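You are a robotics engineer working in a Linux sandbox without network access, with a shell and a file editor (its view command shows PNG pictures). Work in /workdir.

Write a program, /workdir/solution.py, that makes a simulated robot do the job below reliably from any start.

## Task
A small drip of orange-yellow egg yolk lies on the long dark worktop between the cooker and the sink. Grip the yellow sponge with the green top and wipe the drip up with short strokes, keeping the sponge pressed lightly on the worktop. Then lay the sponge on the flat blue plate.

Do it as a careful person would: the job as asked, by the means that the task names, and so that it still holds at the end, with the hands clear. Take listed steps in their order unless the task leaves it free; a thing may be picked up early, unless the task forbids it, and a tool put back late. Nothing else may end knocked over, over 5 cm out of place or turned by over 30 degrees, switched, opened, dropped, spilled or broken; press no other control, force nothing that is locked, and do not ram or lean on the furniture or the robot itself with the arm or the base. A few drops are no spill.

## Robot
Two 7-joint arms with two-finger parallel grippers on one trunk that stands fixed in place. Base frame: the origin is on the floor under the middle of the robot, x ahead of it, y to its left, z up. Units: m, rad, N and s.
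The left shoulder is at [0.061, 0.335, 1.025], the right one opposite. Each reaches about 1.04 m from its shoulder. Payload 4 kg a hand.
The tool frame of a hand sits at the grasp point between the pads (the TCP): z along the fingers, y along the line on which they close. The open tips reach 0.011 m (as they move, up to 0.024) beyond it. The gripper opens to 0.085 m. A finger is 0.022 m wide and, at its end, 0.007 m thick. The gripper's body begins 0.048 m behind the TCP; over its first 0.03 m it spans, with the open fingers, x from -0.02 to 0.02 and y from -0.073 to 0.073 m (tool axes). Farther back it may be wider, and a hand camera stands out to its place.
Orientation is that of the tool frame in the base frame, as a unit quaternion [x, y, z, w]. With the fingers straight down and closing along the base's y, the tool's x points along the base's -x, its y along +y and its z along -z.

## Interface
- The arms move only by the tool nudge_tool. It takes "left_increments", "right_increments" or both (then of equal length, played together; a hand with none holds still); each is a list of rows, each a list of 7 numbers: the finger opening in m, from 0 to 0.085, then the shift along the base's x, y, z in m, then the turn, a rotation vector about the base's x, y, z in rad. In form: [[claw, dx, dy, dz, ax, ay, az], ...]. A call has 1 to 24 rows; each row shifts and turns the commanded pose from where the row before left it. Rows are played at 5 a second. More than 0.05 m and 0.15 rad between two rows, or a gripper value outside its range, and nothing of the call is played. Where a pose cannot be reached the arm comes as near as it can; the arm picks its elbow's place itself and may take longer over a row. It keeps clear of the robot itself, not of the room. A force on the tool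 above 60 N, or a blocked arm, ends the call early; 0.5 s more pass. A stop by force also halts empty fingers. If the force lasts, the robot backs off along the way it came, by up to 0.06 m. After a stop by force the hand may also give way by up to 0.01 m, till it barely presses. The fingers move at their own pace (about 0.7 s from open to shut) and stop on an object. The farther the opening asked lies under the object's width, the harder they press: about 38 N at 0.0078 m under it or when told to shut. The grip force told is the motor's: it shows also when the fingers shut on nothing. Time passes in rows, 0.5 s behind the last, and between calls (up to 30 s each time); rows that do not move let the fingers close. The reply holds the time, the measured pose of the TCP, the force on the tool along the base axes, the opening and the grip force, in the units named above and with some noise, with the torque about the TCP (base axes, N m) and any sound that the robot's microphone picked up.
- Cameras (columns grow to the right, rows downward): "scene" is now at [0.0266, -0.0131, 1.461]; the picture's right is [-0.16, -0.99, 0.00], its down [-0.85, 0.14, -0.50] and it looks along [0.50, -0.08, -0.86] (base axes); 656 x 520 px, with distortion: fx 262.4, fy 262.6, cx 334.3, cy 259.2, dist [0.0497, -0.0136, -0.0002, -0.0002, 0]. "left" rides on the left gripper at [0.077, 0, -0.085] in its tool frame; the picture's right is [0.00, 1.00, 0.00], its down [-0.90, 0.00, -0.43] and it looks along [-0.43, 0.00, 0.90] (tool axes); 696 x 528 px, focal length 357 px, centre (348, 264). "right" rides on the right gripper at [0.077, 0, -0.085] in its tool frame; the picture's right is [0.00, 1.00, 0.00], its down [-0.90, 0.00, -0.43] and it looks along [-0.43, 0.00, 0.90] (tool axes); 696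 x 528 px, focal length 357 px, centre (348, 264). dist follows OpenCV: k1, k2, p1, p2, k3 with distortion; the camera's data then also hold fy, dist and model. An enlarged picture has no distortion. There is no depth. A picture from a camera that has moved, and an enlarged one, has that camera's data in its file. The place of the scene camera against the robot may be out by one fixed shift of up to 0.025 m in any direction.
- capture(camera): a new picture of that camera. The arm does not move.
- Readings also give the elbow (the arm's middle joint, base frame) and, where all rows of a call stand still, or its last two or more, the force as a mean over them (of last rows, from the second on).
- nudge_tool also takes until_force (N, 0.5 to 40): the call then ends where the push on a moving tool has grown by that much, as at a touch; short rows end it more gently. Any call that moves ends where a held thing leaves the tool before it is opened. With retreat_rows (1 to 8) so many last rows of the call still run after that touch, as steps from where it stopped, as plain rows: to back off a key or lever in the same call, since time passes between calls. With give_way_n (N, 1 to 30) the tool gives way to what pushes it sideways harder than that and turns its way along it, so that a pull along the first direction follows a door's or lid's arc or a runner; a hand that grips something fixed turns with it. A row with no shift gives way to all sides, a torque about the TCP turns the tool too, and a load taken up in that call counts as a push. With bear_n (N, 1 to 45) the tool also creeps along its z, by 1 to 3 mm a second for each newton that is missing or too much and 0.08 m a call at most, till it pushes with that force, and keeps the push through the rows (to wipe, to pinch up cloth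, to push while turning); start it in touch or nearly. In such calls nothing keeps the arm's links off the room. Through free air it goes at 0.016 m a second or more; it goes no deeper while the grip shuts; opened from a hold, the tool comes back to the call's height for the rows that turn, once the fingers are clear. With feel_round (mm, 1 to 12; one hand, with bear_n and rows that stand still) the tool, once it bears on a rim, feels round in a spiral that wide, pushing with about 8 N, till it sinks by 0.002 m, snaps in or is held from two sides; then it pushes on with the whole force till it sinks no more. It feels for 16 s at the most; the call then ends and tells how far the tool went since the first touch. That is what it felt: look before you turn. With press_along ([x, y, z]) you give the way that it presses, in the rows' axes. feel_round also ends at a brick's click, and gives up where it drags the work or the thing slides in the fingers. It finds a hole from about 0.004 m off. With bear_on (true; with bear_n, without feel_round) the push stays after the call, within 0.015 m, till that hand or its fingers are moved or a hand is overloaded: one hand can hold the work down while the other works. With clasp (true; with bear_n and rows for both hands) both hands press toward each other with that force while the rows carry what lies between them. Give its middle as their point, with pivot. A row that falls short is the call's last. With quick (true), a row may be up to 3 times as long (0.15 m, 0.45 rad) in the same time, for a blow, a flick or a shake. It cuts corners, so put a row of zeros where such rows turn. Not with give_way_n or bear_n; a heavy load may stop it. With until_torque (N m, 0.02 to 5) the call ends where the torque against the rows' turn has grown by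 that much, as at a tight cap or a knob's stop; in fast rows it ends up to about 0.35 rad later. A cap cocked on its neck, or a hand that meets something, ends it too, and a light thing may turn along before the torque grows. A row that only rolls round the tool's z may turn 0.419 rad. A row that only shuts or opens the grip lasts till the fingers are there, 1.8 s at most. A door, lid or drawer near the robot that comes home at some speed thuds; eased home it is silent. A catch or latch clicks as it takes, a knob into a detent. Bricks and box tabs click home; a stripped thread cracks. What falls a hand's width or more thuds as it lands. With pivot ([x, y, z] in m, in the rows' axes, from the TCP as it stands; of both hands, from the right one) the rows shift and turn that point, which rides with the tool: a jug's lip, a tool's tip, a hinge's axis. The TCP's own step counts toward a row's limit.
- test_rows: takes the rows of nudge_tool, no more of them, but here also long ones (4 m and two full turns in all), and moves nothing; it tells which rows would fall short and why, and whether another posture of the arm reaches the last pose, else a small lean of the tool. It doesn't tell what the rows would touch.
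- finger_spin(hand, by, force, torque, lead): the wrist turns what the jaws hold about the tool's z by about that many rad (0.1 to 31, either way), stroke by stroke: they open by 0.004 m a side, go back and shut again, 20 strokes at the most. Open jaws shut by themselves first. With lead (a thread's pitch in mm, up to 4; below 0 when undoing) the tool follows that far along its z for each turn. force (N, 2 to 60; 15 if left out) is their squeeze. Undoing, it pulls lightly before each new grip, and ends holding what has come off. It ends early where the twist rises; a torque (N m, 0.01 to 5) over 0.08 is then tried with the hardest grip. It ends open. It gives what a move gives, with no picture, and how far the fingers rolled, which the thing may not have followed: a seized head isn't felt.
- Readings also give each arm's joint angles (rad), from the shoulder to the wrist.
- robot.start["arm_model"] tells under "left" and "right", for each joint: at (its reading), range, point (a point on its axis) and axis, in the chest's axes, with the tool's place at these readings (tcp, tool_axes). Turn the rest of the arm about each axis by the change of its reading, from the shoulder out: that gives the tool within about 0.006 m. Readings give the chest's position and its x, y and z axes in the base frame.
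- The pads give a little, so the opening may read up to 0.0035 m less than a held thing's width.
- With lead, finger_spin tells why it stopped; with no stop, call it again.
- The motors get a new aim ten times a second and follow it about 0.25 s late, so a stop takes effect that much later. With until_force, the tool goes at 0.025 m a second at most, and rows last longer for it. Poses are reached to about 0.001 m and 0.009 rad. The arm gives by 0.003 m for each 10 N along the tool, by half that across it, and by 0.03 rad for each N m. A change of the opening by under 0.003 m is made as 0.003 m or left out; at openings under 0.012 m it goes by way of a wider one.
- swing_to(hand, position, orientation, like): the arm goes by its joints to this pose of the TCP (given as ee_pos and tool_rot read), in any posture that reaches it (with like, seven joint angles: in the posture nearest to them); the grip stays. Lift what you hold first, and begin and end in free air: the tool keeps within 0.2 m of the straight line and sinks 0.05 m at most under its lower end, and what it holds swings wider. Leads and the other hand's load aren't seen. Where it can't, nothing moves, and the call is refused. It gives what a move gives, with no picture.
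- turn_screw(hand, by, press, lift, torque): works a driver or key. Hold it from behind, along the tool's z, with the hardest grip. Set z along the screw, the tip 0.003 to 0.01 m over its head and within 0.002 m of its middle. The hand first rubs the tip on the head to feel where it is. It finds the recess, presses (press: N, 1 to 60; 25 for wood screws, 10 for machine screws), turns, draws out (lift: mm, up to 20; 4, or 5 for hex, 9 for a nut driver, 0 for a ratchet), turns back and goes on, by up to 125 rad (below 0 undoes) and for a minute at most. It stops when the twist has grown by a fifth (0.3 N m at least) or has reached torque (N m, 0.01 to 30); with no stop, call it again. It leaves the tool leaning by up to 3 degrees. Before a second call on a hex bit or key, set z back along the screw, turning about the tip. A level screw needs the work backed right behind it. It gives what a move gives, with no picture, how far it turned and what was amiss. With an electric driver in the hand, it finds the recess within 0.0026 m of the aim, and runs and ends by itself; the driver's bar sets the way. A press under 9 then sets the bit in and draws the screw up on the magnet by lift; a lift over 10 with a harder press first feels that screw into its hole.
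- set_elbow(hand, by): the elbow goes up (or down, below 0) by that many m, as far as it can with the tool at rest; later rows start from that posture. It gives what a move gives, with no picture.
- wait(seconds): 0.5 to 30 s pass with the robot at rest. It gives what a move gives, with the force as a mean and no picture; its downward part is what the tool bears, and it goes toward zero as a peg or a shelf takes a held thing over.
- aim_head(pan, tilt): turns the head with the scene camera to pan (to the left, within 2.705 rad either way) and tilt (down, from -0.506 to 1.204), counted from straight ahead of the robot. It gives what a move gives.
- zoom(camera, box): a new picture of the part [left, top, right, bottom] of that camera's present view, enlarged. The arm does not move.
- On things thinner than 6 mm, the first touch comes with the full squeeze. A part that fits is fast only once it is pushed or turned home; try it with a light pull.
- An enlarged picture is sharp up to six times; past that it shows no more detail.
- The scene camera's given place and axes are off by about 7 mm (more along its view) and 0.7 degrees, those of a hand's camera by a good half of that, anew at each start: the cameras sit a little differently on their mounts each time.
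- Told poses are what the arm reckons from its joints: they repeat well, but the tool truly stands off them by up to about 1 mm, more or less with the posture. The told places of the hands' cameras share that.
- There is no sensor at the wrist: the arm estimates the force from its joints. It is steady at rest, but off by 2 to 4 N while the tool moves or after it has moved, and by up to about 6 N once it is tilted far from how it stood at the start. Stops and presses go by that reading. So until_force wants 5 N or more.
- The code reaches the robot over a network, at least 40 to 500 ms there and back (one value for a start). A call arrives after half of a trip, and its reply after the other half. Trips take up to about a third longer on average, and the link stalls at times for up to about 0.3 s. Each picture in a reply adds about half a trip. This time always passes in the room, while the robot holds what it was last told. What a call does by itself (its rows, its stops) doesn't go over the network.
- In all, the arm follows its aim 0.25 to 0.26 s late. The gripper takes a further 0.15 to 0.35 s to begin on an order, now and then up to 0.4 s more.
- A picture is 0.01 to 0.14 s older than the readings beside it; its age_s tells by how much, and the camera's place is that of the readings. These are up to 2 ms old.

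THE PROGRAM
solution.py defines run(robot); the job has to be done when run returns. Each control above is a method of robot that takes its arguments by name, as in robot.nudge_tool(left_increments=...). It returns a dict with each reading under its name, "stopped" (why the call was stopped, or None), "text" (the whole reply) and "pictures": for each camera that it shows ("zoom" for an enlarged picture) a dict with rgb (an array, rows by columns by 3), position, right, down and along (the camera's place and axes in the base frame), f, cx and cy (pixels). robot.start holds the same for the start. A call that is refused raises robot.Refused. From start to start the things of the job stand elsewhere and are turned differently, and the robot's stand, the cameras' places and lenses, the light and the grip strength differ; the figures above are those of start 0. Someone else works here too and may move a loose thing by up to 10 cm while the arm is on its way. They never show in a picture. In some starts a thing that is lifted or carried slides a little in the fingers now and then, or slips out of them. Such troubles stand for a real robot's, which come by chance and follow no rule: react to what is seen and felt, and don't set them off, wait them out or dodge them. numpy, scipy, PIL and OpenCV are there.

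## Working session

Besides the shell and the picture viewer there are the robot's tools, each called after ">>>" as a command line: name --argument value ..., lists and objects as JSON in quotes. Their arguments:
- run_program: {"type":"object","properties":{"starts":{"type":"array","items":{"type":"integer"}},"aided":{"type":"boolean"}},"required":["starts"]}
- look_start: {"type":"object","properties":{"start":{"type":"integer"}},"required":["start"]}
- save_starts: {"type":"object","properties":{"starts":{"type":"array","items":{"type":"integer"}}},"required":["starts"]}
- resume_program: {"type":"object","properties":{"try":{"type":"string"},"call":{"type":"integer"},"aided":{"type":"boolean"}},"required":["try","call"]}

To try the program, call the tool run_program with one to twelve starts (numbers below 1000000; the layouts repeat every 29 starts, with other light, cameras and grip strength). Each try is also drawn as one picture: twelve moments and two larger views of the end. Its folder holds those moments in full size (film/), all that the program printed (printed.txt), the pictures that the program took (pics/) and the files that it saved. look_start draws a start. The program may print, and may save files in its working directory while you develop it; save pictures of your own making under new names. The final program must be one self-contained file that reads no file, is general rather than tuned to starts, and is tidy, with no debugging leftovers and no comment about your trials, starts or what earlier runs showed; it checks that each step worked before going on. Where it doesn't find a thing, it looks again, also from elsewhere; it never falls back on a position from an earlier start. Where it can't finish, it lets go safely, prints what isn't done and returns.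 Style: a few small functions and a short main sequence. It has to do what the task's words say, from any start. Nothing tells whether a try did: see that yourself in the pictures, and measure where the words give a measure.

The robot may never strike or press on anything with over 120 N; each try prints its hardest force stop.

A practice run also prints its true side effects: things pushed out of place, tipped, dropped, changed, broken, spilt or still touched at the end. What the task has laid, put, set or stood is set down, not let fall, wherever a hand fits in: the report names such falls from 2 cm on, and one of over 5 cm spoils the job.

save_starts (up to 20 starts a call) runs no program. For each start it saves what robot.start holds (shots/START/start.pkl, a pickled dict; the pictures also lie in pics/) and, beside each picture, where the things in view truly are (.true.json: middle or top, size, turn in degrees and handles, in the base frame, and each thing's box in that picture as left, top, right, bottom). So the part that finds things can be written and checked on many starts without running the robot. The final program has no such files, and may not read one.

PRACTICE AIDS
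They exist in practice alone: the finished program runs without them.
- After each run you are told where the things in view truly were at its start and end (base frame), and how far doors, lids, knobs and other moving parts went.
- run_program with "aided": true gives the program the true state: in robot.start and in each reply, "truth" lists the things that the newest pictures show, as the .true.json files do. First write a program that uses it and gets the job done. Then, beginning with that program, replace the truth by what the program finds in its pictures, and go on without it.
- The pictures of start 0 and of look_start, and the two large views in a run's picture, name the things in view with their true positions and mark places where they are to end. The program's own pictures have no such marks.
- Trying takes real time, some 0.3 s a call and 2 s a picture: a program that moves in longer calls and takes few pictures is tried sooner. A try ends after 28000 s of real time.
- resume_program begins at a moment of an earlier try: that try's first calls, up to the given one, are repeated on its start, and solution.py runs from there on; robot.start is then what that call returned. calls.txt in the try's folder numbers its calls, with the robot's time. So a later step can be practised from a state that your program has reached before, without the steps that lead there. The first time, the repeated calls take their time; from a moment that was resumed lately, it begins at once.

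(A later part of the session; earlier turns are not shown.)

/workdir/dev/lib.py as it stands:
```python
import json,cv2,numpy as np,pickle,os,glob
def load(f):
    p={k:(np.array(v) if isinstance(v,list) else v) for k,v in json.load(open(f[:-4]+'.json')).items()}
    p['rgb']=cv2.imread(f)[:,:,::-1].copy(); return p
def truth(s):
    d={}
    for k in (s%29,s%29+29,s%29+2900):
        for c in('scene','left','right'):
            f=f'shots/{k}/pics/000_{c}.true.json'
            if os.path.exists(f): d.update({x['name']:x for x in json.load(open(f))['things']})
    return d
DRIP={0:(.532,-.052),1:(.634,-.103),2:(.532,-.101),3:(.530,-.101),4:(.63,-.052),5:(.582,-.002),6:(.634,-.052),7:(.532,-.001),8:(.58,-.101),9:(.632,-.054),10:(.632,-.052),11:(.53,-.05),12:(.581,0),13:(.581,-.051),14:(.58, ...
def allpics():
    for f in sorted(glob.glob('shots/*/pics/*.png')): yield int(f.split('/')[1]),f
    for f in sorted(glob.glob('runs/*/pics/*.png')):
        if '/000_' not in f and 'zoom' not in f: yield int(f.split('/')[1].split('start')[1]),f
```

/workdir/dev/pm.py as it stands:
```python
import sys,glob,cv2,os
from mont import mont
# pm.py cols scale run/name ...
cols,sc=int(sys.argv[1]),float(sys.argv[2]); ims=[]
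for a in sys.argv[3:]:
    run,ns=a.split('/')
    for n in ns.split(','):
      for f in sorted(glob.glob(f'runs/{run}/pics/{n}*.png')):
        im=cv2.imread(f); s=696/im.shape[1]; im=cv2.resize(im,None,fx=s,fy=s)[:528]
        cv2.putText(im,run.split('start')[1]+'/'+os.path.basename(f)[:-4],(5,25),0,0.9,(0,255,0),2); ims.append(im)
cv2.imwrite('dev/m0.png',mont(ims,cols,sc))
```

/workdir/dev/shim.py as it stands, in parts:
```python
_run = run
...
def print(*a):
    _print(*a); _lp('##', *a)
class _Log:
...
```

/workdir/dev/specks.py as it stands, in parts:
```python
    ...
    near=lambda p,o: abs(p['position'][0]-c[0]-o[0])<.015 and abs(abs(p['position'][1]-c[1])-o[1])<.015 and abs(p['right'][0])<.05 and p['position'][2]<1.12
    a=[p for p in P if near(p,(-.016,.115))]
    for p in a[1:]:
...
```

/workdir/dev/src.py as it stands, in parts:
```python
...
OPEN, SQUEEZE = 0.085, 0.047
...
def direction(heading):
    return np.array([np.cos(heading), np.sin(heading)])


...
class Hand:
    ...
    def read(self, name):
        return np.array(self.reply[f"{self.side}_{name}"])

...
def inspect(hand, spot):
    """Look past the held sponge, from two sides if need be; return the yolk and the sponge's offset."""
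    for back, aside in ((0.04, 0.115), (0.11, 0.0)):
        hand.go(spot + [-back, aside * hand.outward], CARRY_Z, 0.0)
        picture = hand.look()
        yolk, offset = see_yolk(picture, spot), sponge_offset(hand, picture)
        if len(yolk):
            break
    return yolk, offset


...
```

View /workdir/dev/m0.png

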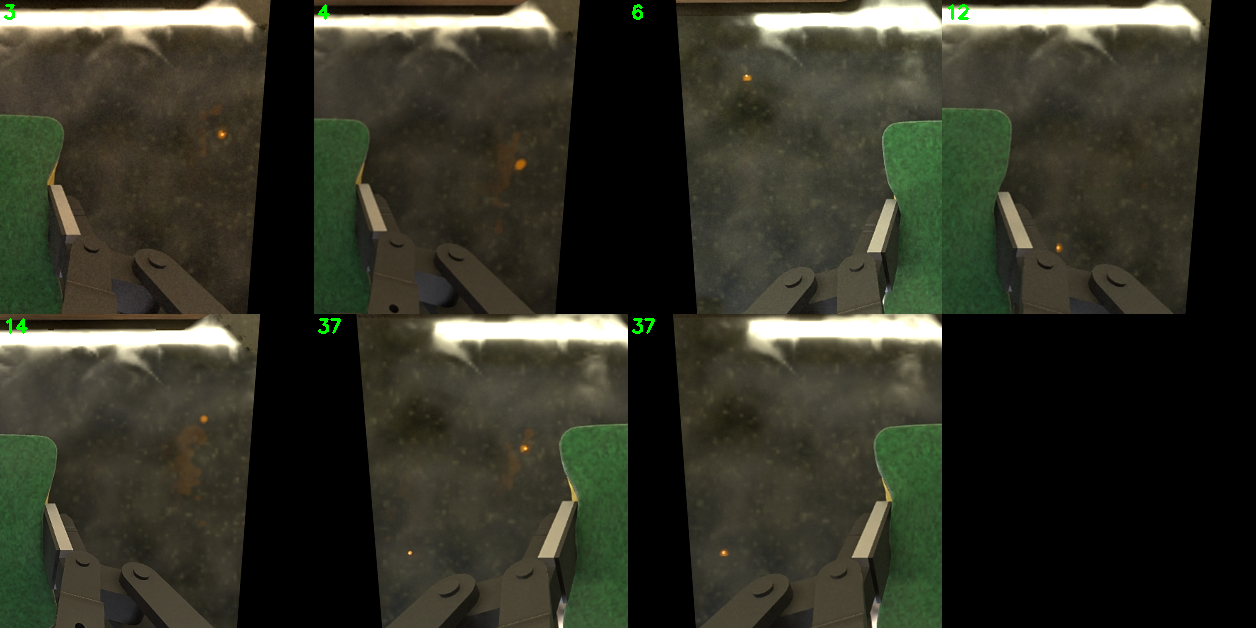

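View /workdir/runs/007_start37/film.png

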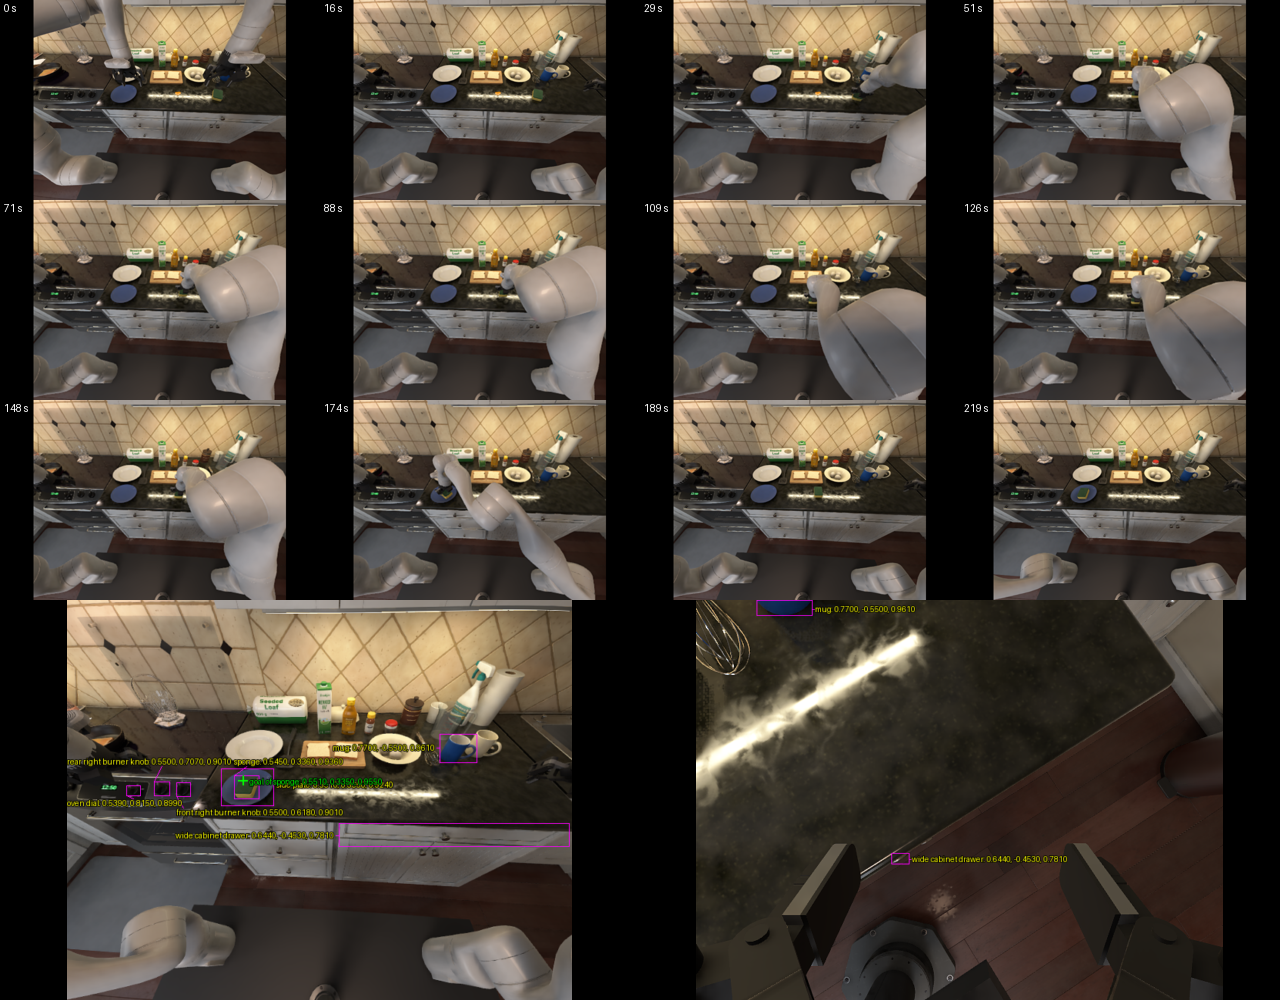

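```bash
cd /workdir && cat > dev/logs.py <<'E'
import sys,re,glob
from lib import *
for d in sorted(glob.glob(f'runs/{sys.argv[1]}_*'),key=lambda d:int(d.split('start')[1])):
    s=int(d.split('start')[1]); L=open(d+'/log.txt').read().split('\n')
    T=truth(s); R=[]
    for l in L:
        m=re.match(r'\s+([\d.]+) (\w) (\S+) p(\[.*?\]) F(\[.*?\]) w([\d.]+) g(-?[\d.]+) j(\[.*?\]) ?(.*)',l)
        if m: R.append((float(m[1]),m[2],m[3],np.array(eval(m[4])),np.array(eval(m[5])),float(m[6]),float(m[7]),m[9]))
    g=[r for r in R if r[2].startswith('grip<pick_up')]
    sc=[r for r in R if r[2].startswith('scrub')]
    held=[r for r in R if r[5]<.08]
    print(s,''.join(r[1] for r in g),'pick off',(g[0][3][:2]-T['sponge']['centre'][:2]).round(3) if 'sponge' in T else '','w %.4f-%.4f'%(min(r[5] for r in held),max(r[5] for r in held)),'g %.1f-%.1f'%(min(r[6] for r in held),max(r[6] for r in held)),'scrub z %.4f-%.4f'%(min(r[3][2] for r in sc),max(r[3][2] for r in sc)),'Fz %.1f-%.1f'%(min(r[4][2] for r in sc),max(r[4][2] for r in sc)),[l[3:] for l in L if l.startswith('##') and 'again' in l],[l for l in L if 'TEXT' in l][:2])
E
python3 dev/logs.py 007; cat runs/007_start14/calls.txt | head -5 | cut -c1-200
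```

```text
3 l pick off [-0.001 -0.001] w 0.0483-0.0495 g 3.7-6.8 scrub z 0.9446-0.9477 Fz 2.5-5.7 [] []
4 l pick off [0.002 0.002] w 0.0476-0.0488 g 4.0-6.9 scrub z 0.9458-0.9486 Fz 0.5-3.8 [] []
6 r pick off [-0.005  0.002] w 0.0481-0.0492 g 3.6-6.5 scrub z 0.9434-0.9481 Fz 0.7-5.2 [] []
7 r pick off [-0.002  0.002] w 0.0476-0.0484 g 3.9-6.8 scrub z 0.9448-0.9472 Fz 2.6-5.6 [] []
9 r pick off [-0.    -0.002] w 0.0476-0.0493 g 4.0-6.9 scrub z 0.9440-0.9465 Fz -0.2-5.3 [] []
11 r pick off [-0.002 -0.003] w 0.0452-0.0487 g 3.6-8.3 scrub z 0.9438-0.9473 Fz 5.0-8.5 [] []
12 l pick off [0.002 0.005] w 0.0484-0.0488 g 3.7-6.2 scrub z 0.9437-0.9477 Fz 1.8-7.3 [] []
13 r pick off [-0.002  0.007] w 0.0484-0.0489 g 3.8-6.1 scrub z 0.9441-0.9477 Fz 2.7-5.5 [] []
14 l pick off [-0.002  0.003] w 0.0487-0.0493 g 3.7-6.4 scrub z 0.9454-0.9481 Fz 2.5-5.7 [] []
16 r pick off [ 0.005 -0.001] w 0.0475-0.0488 g 4.1-6.6 scrub z 0.9462-0.9483 Fz 3.2-4.7 [] []
17 r pick off [0.    0.005] w 0.0484-0.0488 g 3.5-6.0 scrub z 0.9449-0.9490 Fz 2.1-5.4 [] []
37 rl pick off [-0.     0.001] w 0.0492-0.0500 g 3.3-6.4 scrub z 0.9448-0.9483 Fz 4.5-8.2 ["Taking the job up again: the plate is beyond this hand's reach"] []
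1 5.5 s nudge_tool
2 7.9 s nudge_tool
3 13.4 s nudge_tool
4 15.9 s nudge_tool
5 16.2 s capture
```

```bash
cd /workdir && sed -i 's/for back, aside in ((0.04, 0.115), (0.11, 0.0)):/for back, aside in ((0.055, 0.115), (0.11, 0.0)):/' dev/src.py && sed -i 's/(-.016,.115)/(-.031,.115)/' dev/clean.py dev/specks.py && cat > dev/mkfault.py <<'E'
"""mkfault.py START=FAULT ...: solution.py = src + shim + self-made faults (development only)."""
import sys,pickle,json
tab=[]
for a in sys.argv[1:]:
    s,f=a.split('='); d=pickle.load(open(f'shots/{s}/start.pkl','rb'))
    T={x['name']:x for c in('scene','left','right') for x in json.load(open(f'shots/{s}/pics/000_{c}.true.json'))['things']}
    tab.append((list(map(float,list(d['right_ee_pos'])+list(d['left_ee_pos']))),f,T['side plate']['centre'][:2]))
F='''
_TAB=%r
class _Fault:
    def __init__(s,r):
        s._r=r; s.start=r.start; s.Refused=r.Refused; s.done=False; s.n=0; s.last={'left':r.start,'right':r.start}
        k=np.r_[r.start['right_ee_pos'],r.start['left_ee_pos']]
        _,f,s.plate=min(_TAB,key=lambda t:np.linalg.norm(k-t[0])); s.f=f.split(':'); print('FAULT',f)
    def __getattr__(s,n): return getattr(s._r,n)
    def drop(s,key):
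        s.done=True
        s._r.nudge_tool(**{key:[[0.085,0,0,0,0,0,0]]*5}); r=dict(s._r.nudge_tool(**{key:[[SQUEEZE,0,0,0,0,0,0]]*3}))
        r['stopped']='stopped: the held thing left the tool (own fault)'; return r
    def nudge_tool(s,**k):
        import sys
        fr=sys._getframe(1); names=[]
        while fr: names.append(fr.f_code.co_name); fr=fr.f_back
        key=[x for x in k if x.endswith('_increments')][0]; h=key.split('_')[0]; rows=k[key]
        if not s.done:
            if s.f[0]=='rim' and 'lay_on_plate' in names:
                P=np.array(s.last[h][h+'_ee_pos'])[:2]+np.cumsum(np.array(rows)[:,1:3],axis=0)
                D=np.linalg.norm(P-s.plate,axis=1); want=float(s.f[1])
                if D.min()<want:
                    i=int(np.argmax(D<want)); t=1 if i==0 else (D[i-1]-want)/(D[i-1]-D[i])
                    s._r.nudge_tool(**{key:rows[:i]+[[rows[i][0]]+[float(t*x) for x in rows[i][1:]]]}); return s.drop(key)
            if s.f[0]=='drip' and 'touch_down' in names:
                s._r.nudge_tool(**k); return s.drop(key)
            if s.f[0]=='scrub' and names[2]=='scrub':
                s.n+=1
                if s.n==2:
                    s.done=True; rows=[list(r) for r in rows]
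                    for r in rows[3:9]: r[0]=0.085
                    k[key]=rows
        r=s._r.nudge_tool(**k); s.last[h]=r; return r
_survey=survey
def run(robot):
    global survey
    F=_Fault(robot)
    def survey(*a):
        seen=_survey(*a)
        if F.f[0]=='moved' and not F.done:
            F.done=True; d=0.1*direction(np.radians(float(F.f[1])))
            seen['sponge']=(seen['sponge'][0]+d,seen['sponge'][1]+0.4); seen['plate']=seen['plate']+0.1*direction(np.radians(float(F.f[2])))
        return seen
    _run(_Log(F))
'''%tab
open('solution.py','w').write(open('dev/src.py').read()+open('dev/shim.py').read()+F)
E
python3 dev/mkfault.py 2900=rim:0.10 2903=rim:0.125 2906=rim:0.075 2907=drip 2909=scrub 2911=moved:0:0 2913=moved:180:90 2916=moved:-90:-90 && python3 -c "import ast;ast.parse(open('/workdir/solution.py').read())"
```

```text
(no output)
```

>>> run_program --starts '[2900,2903,2906,2907,2909,2911,2913,2916]'

```text
start 2900: the program ran to its end; ended at 152 s after 77 calls; force stops 0; side effects: none; picture: runs/008_start2900/film.png
truly, at the start (base frame, m): sponge middle [0.466, -0.315, 0.93]; side plate middle [0.492, 0.141, 0.924], turned 6.0 degrees; bread slice middle [0.737, 0.117, 0.938]; wooden board middle [0.735, 0.05, 0.922], turned -90.0 degrees; bread slice middle [0.738, -0.016, 0.938]; drawer cabinet top drawer middle [0.598, 0.299, 0.782], slid to 0.0 (shut 0.0, open 0.4); turner middle [0.79, 0.265, 0.924], turned 180.0 degrees; egg middle [0.712, -0.238, 0.94], turned 101.0 degrees; egg middle [0.758, -0.199, 0.94], turned -128.0 degrees; pasta bowl middle [0.74, -0.23, 0.936], turned -90.0 degrees
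truly, at the end (base frame, m): sponge middle [0.494, 0.142, 0.936]; side plate middle [0.492, 0.141, 0.924], turned 6.0 degrees; front right burner knob middle [0.5, 0.668, 0.901], turned to 0.0 degrees (shut 0.0, open 300.0); rear right burner knob middle [0.5, 0.757, 0.901], turned to 0.0 degrees (shut 0.0, open 300.0); mug middle [0.72, -0.5, 0.961], turned -120.0 degrees; mug middle [0.75, -0.62, 0.961], turned -145.0 degrees; wide cabinet drawer middle [0.594, -0.403, 0.781], slid to 0.0 (shut 0.0, open 0.4); dinner plate middle [0.765, 0.43, 0.926], turned -90.0 degrees
truly, parts that move: drawer cabinet top drawer slides from 0 (shut) to 400 (open) mm: 0 at the start, 0 to 0 on the way, 0 at the end; wide cabinet drawer slides from 0 (shut) to 400 (open) mm: 0 at the start, 0 to 0 on the way, 0 at the end; front right burner knob turns from 0 (shut) to 300 (open) degrees: 0 at the start, 0 to 0 on the way, 0 at the end; rear right burner knob turns from 0 (shut) to 300 (open) degrees: 0 at the start, 0 to 0 on the way, 0 at the end; cane syrup bottle flip lid turns from 0 (shut) to 150 (open) degrees: -0 at the start, -0 to -0 on the way, -0 at the end; drawer cabinet middle drawer slides from 0 (shut) to 400 (open) mm: 0 at the start, 0 to 0 on the way, 0 at the end
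FAULT rim:0.10
Taking the job up again: the right hand stopped: the held thing left the tool (own fault)
The drip is wiped up.
The sponge lies on the plate.

start 2903: the program ran to its end; ended at 218 s after 105 calls; force stops 0; side effects: none; picture: runs/008_start2903/film.png
truly, at the start (base frame, m): sponge middle [0.433, -0.223, 0.93]; side plate middle [0.478, 0.345, 0.924], turned -26.0 degrees; bread slice middle [0.737, 0.067, 0.938]; drawer cabinet top drawer middle [0.598, 0.249, 0.782], slid to 0.0 (shut 0.0, open 0.4); wooden board middle [0.735, 0.0, 0.922], turned -90.0 degrees; turner middle [0.79, 0.215, 0.924], turned -180.0 degrees
truly, at the end (base frame, m): sponge middle [0.467, 0.342, 0.936]; side plate middle [0.466, 0.337, 0.924], turned -16.0 degrees; front right burner knob middle [0.5, 0.618, 0.901], turned to 0.0 degrees (shut 0.0, open 300.0); rear right burner knob middle [0.5, 0.707, 0.901], turned to 0.0 degrees (shut 0.0, open 300.0); oven dial middle [0.489, 0.815, 0.899], turned to 0.0 degrees (shut 0.0, open 280.0); mug middle [0.72, -0.55, 0.961], turned -120.0 degrees; wide cabinet drawer middle [0.595, -0.453, 0.781], slid to 0.0 (shut 0.0, open 0.4); mug middle [0.75, -0.67, 0.961], turned -145.0 degrees
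truly, parts that move: drawer cabinet top drawer slides from 0 (shut) to 400 (open) mm: 0 at the start, 0 to 0 on the way, 0 at the end; wide cabinet drawer slides from 0 (shut) to 400 (open) mm: 0 at the start, 0 to 0 on the way, 0 at the end; front right burner knob turns from 0 (shut) to 300 (open) degrees: 0 at the start, 0 to 0 on the way, 0 at the end; rear right burner knob turns from 0 (shut) to 300 (open) degrees: 0 at the start, 0 to 0 on the way, 0 at the end; oven dial turns from 0 (shut) to 280 (open) degrees: 0 at the start, 0 to 0 on the way, 0 at the end; cane syrup bottle flip lid turns from 0 (shut) to 150 (open) degrees: -0 at the start, -0 to -0 on the way, -0 at the end; drawer cabinet middle drawer slides from 0 (shut) to 400 (open) mm: 0 at the start, 0 to 0 on the way, 0 at the end
FAULT rim:0.125
Taking the job up again: the left hand stopped: the held thing left the tool (own fault)
The drip is wiped up.
The sponge lies on the plate.

start 2906: the program ran to its end; ended at 169 s after 75 calls; force stops 0; side effects: none; picture: runs/008_start2906/film.png
truly, at the start (base frame, m): sponge middle [0.576, -0.36, 0.93]; side plate middle [0.572, 0.168, 0.924], turned 73.0 degrees; bread slice middle [0.837, 0.117, 0.938]; wooden board middle [0.835, 0.05, 0.922], turned -90.0 degrees; drawer cabinet top drawer middle [0.698, 0.299, 0.782], slid to 0.0 (shut 0.0, open 0.4); bread slice middle [0.838, -0.016, 0.938]
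truly, at the end (base frame, m): sponge middle [0.57, 0.168, 0.936]; side plate middle [0.572, 0.168, 0.924], turned 73.0 degrees; front right burner knob middle [0.6, 0.668, 0.901], turned to 0.0 degrees (shut 0.0, open 300.0); rear right burner knob middle [0.6, 0.757, 0.901], turned to 0.0 degrees (shut 0.0, open 300.0); oven dial middle [0.589, 0.865, 0.899], turned to 0.0 degrees (shut 0.0, open 280.0)
truly, parts that move: drawer cabinet top drawer slides from 0 (shut) to 400 (open) mm: 0 at the start, 0 to 0 on the way, 0 at the end; front right burner knob turns from 0 (shut) to 300 (open) degrees: 0 at the start, 0 to 0 on the way, 0 at the end; rear right burner knob turns from 0 (shut) to 300 (open) degrees: 0 at the start, 0 to 0 on the way, 0 at the end; oven dial turns from 0 (shut) to 280 (open) degrees: 0 at the start, 0 to 0 on the way, 0 at the end; cane syrup bottle flip lid turns from 0 (shut) to 150 (open) degrees: -0 at the start, -0 to -0 on the way, -0 at the end; wide cabinet drawer slides from 0 (shut) to 400 (open) mm: 0 at the start, 0 to 0 on the way, 0 at the end; drawer cabinet middle drawer slides from 0 (shut) to 400 (open) mm: 0 at the start, 0 to 0 on the way, 0 at the end
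FAULT rim:0.075
Taking the job up again: the right hand stopped: the held thing left the tool (own fault)
The drip is wiped up.
The sponge lies on the plate.

start 2907: the program ran to its end; ended at 212 s after 91 calls; force stops 0; side effects: none; picture: runs/008_start2907/film.png
truly, at the start (base frame, m): sponge middle [0.55, -0.26, 0.93]; side plate middle [0.465, 0.261, 0.924], turned -19.0 degrees; egg middle [0.712, -0.188, 0.94], turned 101.0 degrees; bread slice middle [0.737, 0.167, 0.938]; pasta bowl middle [0.74, -0.18, 0.936], turned -90.0 degrees; egg middle [0.757, -0.199, 0.94], turned -110.0 degrees; egg middle [0.758, -0.149, 0.94], turned -128.0 degrees; wooden board middle [0.735, 0.1, 0.922], turned -90.0 degrees; bread slice middle [0.738, 0.034, 0.938]; wide cabinet drawer middle [0.595, -0.353, 0.781], slid to 0.0 (shut 0.0, open 0.4); drawer cabinet top drawer middle [0.598, 0.349, 0.782], slid to 0.0 (shut 0.0, open 0.4); mug middle [0.72, -0.45, 0.961], turned -120.0 degrees
truly, at the end (base frame, m): sponge middle [0.463, 0.26, 0.936]; side plate middle [0.465, 0.261, 0.924], turned -19.0 degrees; front right burner knob middle [0.5, 0.718, 0.901], turned to 0.0 degrees (shut 0.0, open 300.0); rear right burner knob middle [0.5, 0.807, 0.901], turned to 0.0 degrees (shut 0.0, open 300.0); mug middle [0.72, -0.45, 0.961], turned -120.0 degrees; mug middle [0.75, -0.57, 0.961], turned -145.0 degrees; dinner plate middle [0.765, 0.48, 0.926], turned -90.0 degrees; oven dial middle [0.489, 0.915, 0.899], turned to 0.0 degrees (shut 0.0, open 280.0); wide cabinet drawer middle [0.595, -0.353, 0.781], slid to 0.0 (shut 0.0, open 0.4); drawer cabinet top drawer middle [0.598, 0.349, 0.782], slid to 0.0 (shut 0.0,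 open 0.4)
truly, parts that move: wide cabinet drawer slides from 0 (shut) to 400 (open) mm: 0 at the start, 0 to 0 on the way, 0 at the end; drawer cabinet top drawer slides from 0 (shut) to 400 (open) mm: 0 at the start, 0 to 0 on the way, 0 at the end; front right burner knob turns from 0 (shut) to 300 (open) degrees: 0 at the start, 0 to 0 on the way, 0 at the end; rear right burner knob turns from 0 (shut) to 300 (open) degrees: 0 at the start, 0 to 0 on the way, 0 at the end; oven dial turns from 0 (shut) to 280 (open) degrees: 0 at the start, 0 to 0 on the way, 0 at the end; cane syrup bottle flip lid turns from 0 (shut) to 150 (open) degrees: -0 at the start, -0 to -0 on the way, -0 at the end; dial turns from 0 (shut) to 355 (open) degrees: 0 at the start, 0 to 0 on the way, 0 at the end; drawer cabinet middle drawer slides from 0 (shut) to 400 (open) mm: 0 at the start, 0 to 0 on the way, 0 at the end
FAULT drip
Taking the job up again: the right hand stopped: the held thing left the tool (own fault)
The drip is wiped up.
The sponge lies on the plate.

start 2909: the program ran to its end; ended at 127 s after 59 calls; force stops 0; side effects: none; picture: runs/008_start2909/film.png
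truly, at the start (base frame, m): sponge middle [0.54, -0.266, 0.93]; side plate middle [0.577, 0.259, 0.924], turned 84.0 degrees; egg middle [0.812, -0.238, 0.94], turned 101.0 degrees
truly, at the end (base frame, m): sponge middle [0.574, 0.256, 0.936]; side plate middle [0.577, 0.259, 0.924], turned 84.0 degrees; front right burner knob middle [0.6, 0.668, 0.901], turned to 0.0 degrees (shut 0.0, open 300.0); rear right burner knob middle [0.6, 0.757, 0.901], turned to 0.0 degrees (shut 0.0, open 300.0); oven dial middle [0.589, 0.865, 0.899], turned to 0.0 degrees (shut 0.0, open 280.0)
truly, parts that move: front right burner knob turns from 0 (shut) to 300 (open) degrees: 0 at the start, 0 to 0 on the way, 0 at the end; rear right burner knob turns from 0 (shut) to 300 (open) degrees: 0 at the start, 0 to 0 on the way, 0 at the end; oven dial turns from 0 (shut) to 280 (open) degrees: 0 at the start, 0 to 0 on the way, 0 at the end; cane syrup bottle flip lid turns from 0 (shut) to 150 (open) degrees: -0 at the start, -0 to -0 on the way, -0 at the end; wide cabinet drawer slides from 0 (shut) to 400 (open) mm: 0 at the start, 0 to 0 on the way, 0 at the end; drawer cabinet top drawer slides from 0 (shut) to 400 (open) mm: 0 at the start, 0 to 0 on the way, 0 at the end; drawer cabinet middle drawer slides from 0 (shut) to 400 (open) mm: 0 at the start, 0 to 0 on the way, 0 at the end
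FAULT scrub
The drip is wiped up.
The sponge lies on the plate.

start 2911: the program ran to its end; ended at 152 s after 79 calls; force stops 0; side effects: none; picture: runs/008_start2911/film.png
truly, at the start (base frame, m): sponge middle [0.564, -0.25, 0.93]; side plate middle [0.468, 0.21, 0.924], turned 86.0 degrees; bread slice middle [0.737, 0.117, 0.938]; wooden board middle [0.735, 0.05, 0.922], turned -90.0 degrees; bread slice middle [0.738, -0.016, 0.938]; drawer cabinet top drawer middle [0.598, 0.299, 0.782], slid to 0.0 (shut 0.0, open 0.4); egg middle [0.712, -0.238, 0.94], turned 101.0 degrees; pasta bowl middle [0.74, -0.23, 0.936], turned -90.0 degrees; turner middle [0.79, 0.265, 0.924], turned 180.0 degrees; egg middle [0.757, -0.249, 0.94], turned -110.0 degrees; egg middle [0.758, -0.199, 0.94], turned -128.0 degrees
truly, at the end (base frame, m): sponge middle [0.463, 0.21, 0.936]; side plate middle [0.468, 0.21, 0.924], turned 86.0 degrees; front right burner knob middle [0.5, 0.668, 0.901], turned to 0.0 degrees (shut 0.0, open 300.0); rear right burner knob middle [0.5, 0.757, 0.901], turned to 0.0 degrees (shut 0.0, open 300.0); mug middle [0.72, -0.5, 0.961], turned -120.0 degrees; mug middle [0.75, -0.62, 0.961], turned -145.0 degrees; wide cabinet drawer middle [0.594, -0.403, 0.781], slid to 0.0 (shut 0.0, open 0.4); dinner plate middle [0.765, 0.43, 0.926], turned -90.0 degrees
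truly, parts that move: drawer cabinet top drawer slides from 0 (shut) to 400 (open) mm: 0 at the start, 0 to 0 on the way, 0 at the end; wide cabinet drawer slides from 0 (shut) to 400 (open) mm: 0 at the start, 0 to 0 on the way, 0 at the end; front right burner knob turns from 0 (shut) to 300 (open) degrees: 0 at the start, 0 to 0 on the way, 0 at the end; rear right burner knob turns from 0 (shut) to 300 (open) degrees: 0 at the start, 0 to 0 on the way, 0 at the end; cane syrup bottle flip lid turns from 0 (shut) to 150 (open) degrees: -0 at the start, -0 to -0 on the way, -0 at the end; dial turns from 0 (shut) to 355 (open) degrees: 0 at the start, 0 to 0 on the way, 0 at the end; drawer cabinet middle drawer slides from 0 (shut) to 400 (open) mm: 0 at the start, 0 to 0 on the way, 0 at the end
FAULT moved:0:0
Taking the job up again: the sponge is not where it was
Taking the job up again: the right hand fell short of [0.455 0.197 0.991]
The drip is wiped up.
The sponge lies on the plate.

start 2913: the program ran to its end; ended at 155 s after 70 calls; force stops 0; side effects: none; picture: runs/008_start2913/film.png
truly, at the start (base frame, m): sponge middle [0.516, -0.229, 0.93]; side plate middle [0.517, 0.158, 0.924], turned -63.0 degrees; egg middle [0.762, -0.238, 0.94], turned 101.0 degrees; pasta bowl middle [0.79, -0.23, 0.936], turned -90.0 degrees
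truly, at the end (base frame, m): sponge middle [0.51, 0.16, 0.936]; side plate middle [0.517, 0.158, 0.924], turned -63.0 degrees; front right burner knob middle [0.55, 0.668, 0.901], turned to 0.0 degrees (shut 0.0, open 300.0); rear right burner knob middle [0.55, 0.757, 0.901], turned to 0.0 degrees (shut 0.0, open 300.0); oven dial middle [0.539, 0.865, 0.899], turned to 0.0 degrees (shut 0.0, open 280.0); mug middle [0.77, -0.5, 0.961], turned -120.0 degrees; wide cabinet drawer middle [0.645, -0.403, 0.781], slid to 0.0 (shut 0.0, open 0.4); mug middle [0.8, -0.62, 0.961], turned -145.0 degrees
truly, parts that move: wide cabinet drawer slides from 0 (shut) to 400 (open) mm: 0 at the start, 0 to 0 on the way, 0 at the end; front right burner knob turns from 0 (shut) to 300 (open) degrees: 0 at the start, 0 to 0 on the way, 0 at the end; rear right burner knob turns from 0 (shut) to 300 (open) degrees: 0 at the start, 0 to 0 on the way, 0 at the end; oven dial turns from 0 (shut) to 280 (open) degrees: 0 at the start, 0 to 0 on the way, 0 at the end; cane syrup bottle flip lid turns from 0 (shut) to 150 (open) degrees: -0 at the start, -0 to -0 on the way, -0 at the end; drawer cabinet top drawer slides from 0 (shut) to 400 (open) mm: 0 at the start, 0 to 0 on the way, 0 at the end; drawer cabinet middle drawer slides from 0 (shut) to 400 (open) mm: 0 at the start, 0 to 0 on the way, 0 at the end
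FAULT moved:180:90
The drip is wiped up.
The sponge lies on the plate.

start 2916: the program ran to its end; ended at 140 s after 59 calls; force stops 0; side effects: none; picture: runs/008_start2916/film.png
truly, at the start (base frame, m): sponge middle [0.498, -0.151, 0.93]; side plate middle [0.503, 0.201, 0.924], turned 80.0 degrees
truly, at the end (base frame, m): sponge middle [0.503, 0.204, 0.936]; side plate middle [0.503, 0.201, 0.924], turned 80.0 degrees; front right burner knob middle [0.55, 0.668, 0.901], turned to 0.0 degrees (shut 0.0, open 300.0); rear right burner knob middle [0.55, 0.757, 0.901], turned to 0.0 degrees (shut 0.0, open 300.0); oven dial middle [0.539, 0.865, 0.899], turned to 0.0 degrees (shut 0.0, open 280.0); mug middle [0.77, -0.5, 0.961], turned -120.0 degrees; wide cabinet drawer middle [0.645, -0.403, 0.781], slid to 0.0 (shut 0.0, open 0.4); mug middle [0.8, -0.62, 0.961], turned -145.0 degrees
truly, parts that move: wide cabinet drawer slides from 0 (shut) to 400 (open) mm: 0 at the start, 0 to 0 on the way, 0 at the end; front right burner knob turns from 0 (shut) to 300 (open) degrees: 0 at the start, 0 to 0 on the way, 0 at the end; rear right burner knob turns from 0 (shut) to 300 (open) degrees: 0 at the start, 0 to 0 on the way, 0 at the end; oven dial turns from 0 (shut) to 280 (open) degrees: 0 at the start, 0 to 0 on the way, 0 at the end; cane syrup bottle flip lid turns from 0 (shut) to 150 (open) degrees: -0 at the start, -0 to -0 on the way, -0 at the end; drawer cabinet top drawer slides from 0 (shut) to 400 (open) mm: 0 at the start, 0 to 0 on the way, 0 at the end; drawer cabinet middle drawer slides from 0 (shut) to 400 (open) mm: 0 at the start, 0 to 0 on the way, 0 at the end
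FAULT moved:-90:-90
The drip is wiped up.
The sponge lies on the plate.
```

```bash
cd /workdir; sed -n '/own fault/,$p' runs/008_start2903/log.txt | cut -c1-150 | sed 's/ j\[.*\]//; s/capture .*camera.: //' | grep -v "^ *'left'" | head -42; echo; sed -n '/lay_on_plate/,$p' runs/008_start2911/log.txt | cut -c1-170 | grep -v capture | head -12; echo; sed -n '/lay_on_plate/,$p' runs/008_start2913/log.txt | cut -c1-170 | grep -v capture| head -8; ls runs/008_start2903/pics/*.png | tail -24 | xargs -n1 basename | tr '\n' ' '
```

```text
  151.6 l go<lay_on_plate p[0.4414, 0.2256, 0.9917] F[1.4, -1.7, -0.6] w0.0473 g0.1 stopped: the held thing le
## Taking the job up again: the left hand stopped: the held thing left the tool (own fault)
         wait {'seconds': 1.0} holds<let_go
         wait {'seconds': 1.0} holds<let_go
  157.0 l grip<let_go p[0.4414, 0.2256, 0.9917] F[1.2, -1.5, -0.6] w0.0853 g0.1 
  158.0 l go<rise<park<let_go p[0.4412, 0.226, 1.0006] F[0.3, -1.6, -1.4] w0.0853 g0.1 
  159.3 l go<park<let_go p[0.4018, 0.2248, 1.0555] F[-0.1, -1.6, -0.9] w0.0853 g0.1 
  162.6 l go<park<let_go p[0.3998, 0.5504, 1.127] F[1.3, -0.7, -1.2] w0.0853 g0.1 
         'scene'} views<survey<survey
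         aim_head {'pan': 0.45, 'tilt': 0.9} views<survey<survey
         'scene'} views<survey<survey
         aim_head {'pan': -0.45, 'tilt': 0.9} views<survey<survey
         'scene'} views<survey<survey
         aim_head {'pan': 0.0, 'tilt': 0.9} views<survey<survey
         'scene'} views<survey<survey
  171.1 r go<views<survey<survey p[0.4796, -0.3989, 1.1268] F[-0.8, 0.3, -0.2] w0.0853 g0.1 
         'right'} look<views<survey<survey
  174.0 r go<views<survey<survey p[0.5204, -0.1499, 1.1256] F[0.0, 0.1, -0.4] w0.0853 g0.1 
         'right'} look<views<survey<survey
  176.8 r go<views<survey<survey p[0.5003, 0.0804, 1.1269] F[-0.4, 1.5, -0.1] w0.0853 g0.0 
         'right'} look<views<survey<survey
  182.3 r go<park<views<survey p[0.3987, -0.5521, 1.1268] F[-0.2, 0.4, -0.4] w0.0853 g0.0 
  185.0 l go<views<survey<survey p[0.4805, 0.4001, 1.126] F[0.4, -1.3, -0.9] w0.0853 g0.1 
  188.1 l go<park<survey<survey p[0.4007, 0.549, 1.1256] F[1.4, -1.3, -0.8] w0.0853 g0.1 
  191.2 l go<pick_up p[0.4072, 0.2162, 1.0555] F[-0.4, -1.0, -0.3] w0.0853 g0.1 
  193.2 l go<pick_up p[0.4393, 0.2229, 0.9908] F[0.2, -1.8, -0.9] w0.0853 g0.2 
  196.8 l lower<pick_up p[0.4403, 0.2222, 0.9463] F[0.0, -1.4, -0.3] w0.0853 g0.0 
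  199.6 l grip<pick_up p[0.4401, 0.2238, 0.9486] F[0.5, 0.2, 3.6] w0.0488 g6.8 
  201.3 l go<rise<pick_up p[0.4401, 0.2225, 0.9887] F[1.5, -1.7, -0.7] w0.0488 g4.6 
  203.5 l go<lay_on_plate p[0.4516, 0.3558, 0.9915] F[-0.5, -1.6, -0.7] w0.0488 g4.3 
  204.9 l go<lay_on_plate p[0.4606, 0.3373, 0.9915] F[-0.1, -1.4, -1.2] w0.0488 g3.9 
  206.4 l go<touch_down<lay_on_plate p[0.4595, 0.3388, 0.9901] F[-0.4, -1.3, -1.3] w0.0488 g4.9 
  207.4 l go<touch_down<lay_on_plate p[0.4586, 0.3389, 0.9763] F[0.4, -0.8, 0.8] w0.0488 g4.5 
  210.4 l lower<touch_down<lay_on_plate p[0.4601, 0.3371, 0.9451] F[0.0, -0.1, 4.0] w0.0488 g5.8 stopped in ro
  212.8 l grip<lay_on_plate p[0.4604, 0.337, 0.9452] F[0.1, -1.3, 0.0] w0.0853 g0.1 
  213.9 l go<rise<lay_on_plate p[0.4586, 0.339, 0.9994] F[-0.4, -1.8, -1.0] w0.0853 g0.0 
  215.3 l go<lay_on_plate p[0.42, 0.3359, 1.0571] F[-0.2, -2.1, -0.9] w0.0853 g0.0 
  218.2 l go<park<let_go p[0.3997, 0.5515, 1.1251] F[0.2, -0.8, -0.3] w0.0853 g0.1 
## The drip is wiped up.
## The sponge lies on the plate.

  108.1 r go<lay_on_plate p[0.425, -0.0304, 0.9924] F[0.0, 0.4, -1.4] w0.0471 g4.2 j[3.1, -0.7, 1.6, 2.0, 1.2, 1.3, -1.8] 
## Taking the job up again: the right hand fell short of [0.455 0.197 0.991]
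  110.2 r go<let_go p[0.5322, -0.0503, 0.9915] F[1.5, 0.0, -1.6] w0.0471 g4.3 j[3.0, -0.8, 1.7, 1.8, 1.3, 1.3, -1.6] 
  113.2 r lower<let_go p[0.5328, -0.0504, 0.9523] F[0.3, 0.9, 2.2] w0.0477 g4.7 j[3.0, -0.8, 1.8, 1.8, 1.4, 1.2, -1.7] stopped in row 12 (right hand): the force on the to
  115.1 r grip<let_go p[0.5327, -0.0503, 0.9524] F[-0.2, 0.7, 1.2] w0.0853 g0.2 j[3.0, -0.8, 1.8, 1.8, 1.4, 1.3, -1.7] 
  116.8 r go<rise<park<let_go p[0.533, -0.0513, 1.0005] F[1.5, 0.8, -1.5] w0.0853 g0.1 j[3.0, -0.8, 1.7, 1.7, 1.3, 1.3, -1.6] 
  118.0 r go<park<let_go p[0.4927, -0.0506, 1.0559] F[0.5, 0.1, -0.7] w0.0853 g0.0 j[3.0, -0.6, 1.6, 1.7, 1.2, 1.4, -1.5] 
  122.9 r go<park<let_go p[0.4001, -0.5482, 1.1264] F[1.9, -1.3, 0.3] w0.0853 g0.1 j[1.5, -0.9, 0.8, 1.9, 1.2, 1.7, -1.2] 
  127.9 l go<pick_up p[0.5081, -0.0433, 1.0569] F[0.4, -0.3, -1.2] w0.0853 g0.0 j[0.4, 0.6, -0.9, 1.4, 1.0, 1.3, -1.4] 
  129.2 l go<pick_up p[0.5315, -0.0582, 0.9908] F[0.0, -1.1, 0.6] w0.0853 g0.0 j[0.4, 0.7, -0.8, 1.4, 1.1, 1.2, -1.5] 
  132.3 l lower<pick_up p[0.5324, -0.0572, 0.9459] F[0.9, -0.6, 1.9] w0.0853 g0.1 j[0.4, 0.7, -0.8, 1.5, 1.1, 1.1, -1.6] 
  134.6 l grip<pick_up p[0.532, -0.0578, 0.9489] F[0.6, 0.4, 4.3] w0.0468 g6.1 j[0.4, 0.7, -0.8, 1.5, 1.1, 1.1, -1.6] 

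  141.0 l go<lay_on_plate p[0.4784, 0.2737, 0.9908] F[-0.5, 0.0, 0.2] w0.0464 g4.3 j[-0.8, 0.1, -1.0, 2.2, 0.2, 0.4, -0.2] 
  142.7 l go<lay_on_plate p[0.5039, 0.1613, 0.9915] F[-0.5, 1.4, -0.4] w0.0464 g4.5 j[-0.2, 0.2, -0.8, 2.0, 0.7, 0.6, -0.9] 
  143.7 l go<touch_down<lay_on_plate p[0.5061, 0.1612, 0.9911] F[-0.8, 1.2, -0.2] w0.0464 g4.7 j[-0.2, 0.2, -0.8, 2.0, 0.7, 0.6, -0.9] 
  144.4 l go<touch_down<lay_on_plate p[0.5055, 0.1597, 0.9757] F[-0.3, 1.0, -0.7] w0.0464 g4.8 j[-0.1, 0.3, -0.7, 2.0, 0.8, 0.5, -1.0] 
  146.7 l lower<touch_down<lay_on_plate p[0.5056, 0.1604, 0.9543] F[0.0, 0.5, 3.4] w0.0464 g6.0 j[-0.1, 0.3, -0.7, 2.1, 0.9, 0.5, -1.1] stopped in row 8 (left hand): the 
  148.4 l grip<lay_on_plate p[0.5054, 0.1607, 0.9538] F[0.3, 1.1, 0.9] w0.0851 g0.1 j[-0.1, 0.3, -0.7, 2.1, 0.9, 0.5, -1.1] 
  149.3 l go<rise<lay_on_plate p[0.5054, 0.1608, 1.001] F[0.0, 1.6, -1.0] w0.0851 g0.1 j[-0.2, 0.2, -0.8, 2.0, 0.7, 0.6, -0.9] 
  150.5 l go<lay_on_plate p[0.4653, 0.1663, 1.056] F[-0.1, 1.3, -0.2] w0.0851 g0.1 j[-0.4, 0.0, -0.9, 1.9, 0.3, 0.7, -0.5] 
014_left.png 017_left.png 020_left.png 023_left.png 039_left.png 056_left.png 058_left.png 075_left.png 077_left.png 089_scene.png 091_scene.png 093_scene.png 095_scene.png 097_right.png 099_right.png 101_right.png 105_left.png 108_left.png 111_left.png 113_left.png 116_left.png 119_left.png 121_left.png 129_left.png 
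```

```bash
cd /workdir && python3 dev/pm.py 3 0.62 008_start2903/089,091,101,105,108,111,113,116,119; cat runs/008_start2911/log.txt | cut -c1-150 | grep -v capture | awk 'NR<14 || (NR>14 && NR%4==0)' | head -26
```

```text
## FAULT moved:0:0
    5.4 r go<park<let_go p[0.3985, -0.4714, 1.1362] F[2.4, 0.4, -0.7] w0.0853 g0.0 j[1.4, 0.1, 2.3, 1.7, -0.5, 1.4, 1.3] 
    7.6 r go<park<let_go p[0.3991, -0.549, 1.1243] F[2.1, 0.5, 0.2] w0.0853 g0.1 j[1.2, 0.4, 2.3, 1.9, -0.6, 1.1, 0.7] 
   13.0 l go<park<let_go p[0.4083, 0.4478, 1.1197] F[-0.6, -0.8, -1.6] w0.0853 g0.1 j[-0.5, -0.1, 0.1, 1.8, -0.3, 1.2, 1.0] 
   15.1 l go<park<let_go p[0.399, 0.5498, 1.1251] F[0.9, -2.5, -0.1] w0.0853 g0.1 j[-0.6, -0.1, -0.0, 1.9, -0.0, 0.9, 0.1] 
   19.6 r go<locate_drip p[0.5059, -0.0423, 1.056] F[1.4, 0.4, 0.3] w0.0853 g0.1 j[1.6, 1.0, 2.0, 1.7, -1.1, 1.3, 0.2] 
   22.9 r go<pick_up p[0.6534, -0.2165, 1.0565] F[0.4, 0.2, -1.1] w0.0853 g0.2 j[0.9, 1.2, 1.9, 1.0, -1.0, 1.7, -0.7] 
## Taking the job up again: the sponge is not where it was
   26.8 r go<park<let_go p[0.3998, -0.5496, 1.1254] F[3.3, 1.1, 0.7] w0.0853 g0.2 j[1.1, 0.5, 2.3, 1.9, -0.7, 1.2, 0.7] 
   32.4 r go<pick_up p[0.5722, -0.2749, 1.0561] F[1.7, -0.2, -2.6] w0.0853 g0.0 j[2.4, -0.8, 2.0, 1.2, 0.2, 1.5, 1.4] 
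   33.7 r go<pick_up p[0.5621, -0.2509, 0.991] F[2.1, 0.3, -0.6] w0.0853 g0.0 j[2.4, -0.8, 2.0, 1.4, 0.3, 1.3, 1.4] 
   36.8 r lower<pick_up p[0.5621, -0.2514, 0.9459] F[2.9, 0.3, 1.2] w0.0853 g0.0 j[2.4, -0.9, 2.0, 1.4, 0.3, 1.2, 1.4] 
   38.7 r grip<pick_up p[0.563, -0.2512, 0.9483] F[2.9, -0.9, 4.2] w0.048 g6.6 j[2.4, -0.9, 2.0, 1.4, 0.3, 1.2, 1.4] 
   46.4 r go<touch_down<scrub<wipe_up p[0.5275, -0.0499, 0.9915] F[1.0, 0.1, -0.1] w0.0477 g4.4 j[3.1, -0.6, 1.9, 1.8, 1.2, 1.1, -1.5] 
   57.9 r scrub<wipe_up p[0.5258, -0.0484, 0.9469] F[-1.8, 0.5, 4.4] w0.048 g6.2 j[3.1, -0.8, 1.8, 1.9, 1.4, 1.2, -1.7] 
   71.5 r scrub<wipe_up p[0.5263, -0.0533, 0.9461] F[-4.1, 0.3, 5.9] w0.048 g6.7 j[3.0, -1.0, 1.6, 1.9, 1.5, 1.5, -1.7] 
   77.5 r go<touch_down<scrub<wipe_up p[0.5266, -0.0519, 0.9904] F[1.6, -0.4, -1.3] w0.0471 g4.2 j[3.0, -0.9, 1.5, 1.8, 1.4, 1.5, -1.7] 
   89.0 r scrub<wipe_up p[0.5236, -0.0511, 0.9459] F[-3.2, 1.1, 6.4] w0.048 g5.9 j[3.0, -1.0, 1.6, 1.9, 1.5, 1.4, -1.8] 
  102.4 r scrub<wipe_up p[0.5237, -0.0558, 0.9467] F[-1.6, -0.5, 5.1] w0.048 g5.9 j[3.0, -1.0, 1.6, 1.9, 1.5, 1.4, -1.8] 
  108.1 r go<lay_on_plate p[0.425, -0.0304, 0.9924] F[0.0, 0.4, -1.4] w0.0471 g4.2 j[3.1, -0.7, 1.6, 2.0, 1.2, 1.3, -1.8] 
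  115.1 r grip<let_go p[0.5327, -0.0503, 0.9524] F[-0.2, 0.7, 1.2] w0.0853 g0.2 j[3.0, -0.8, 1.8, 1.8, 1.4, 1.3, -1.7] 
  127.9 l go<pick_up p[0.5081, -0.0433, 1.0569] F[0.4, -0.3, -1.2] w0.0853 g0.0 j[0.4, 0.6, -0.9, 1.4, 1.0, 1.3, -1.4] 
  136.5 l go<rise<pick_up p[0.5322, -0.0578, 0.989] F[0.9, -0.7, 0.4] w0.0468 g4.2 j[0.4, 0.7, -0.8, 1.4, 1.1, 1.2, -1.5] 
  142.5 l go<touch_down<lay_on_plate p[0.4598, 0.2116, 0.9758] F[0.7, -0.4, 0.2] w0.0468 g3.9 j[-0.9, 0.2, -1.3, 2.2, 0.7, 0.5, -0.7] 
  148.5 l go<lay_on_plate p[0.4229, 0.2218, 1.0566] F[1.1, -0.4, -1.6] w0.0853 g0.1 j[-1.5, 0.3, -2.1, 2.1, 0.6, 0.8, -0.6] 
```

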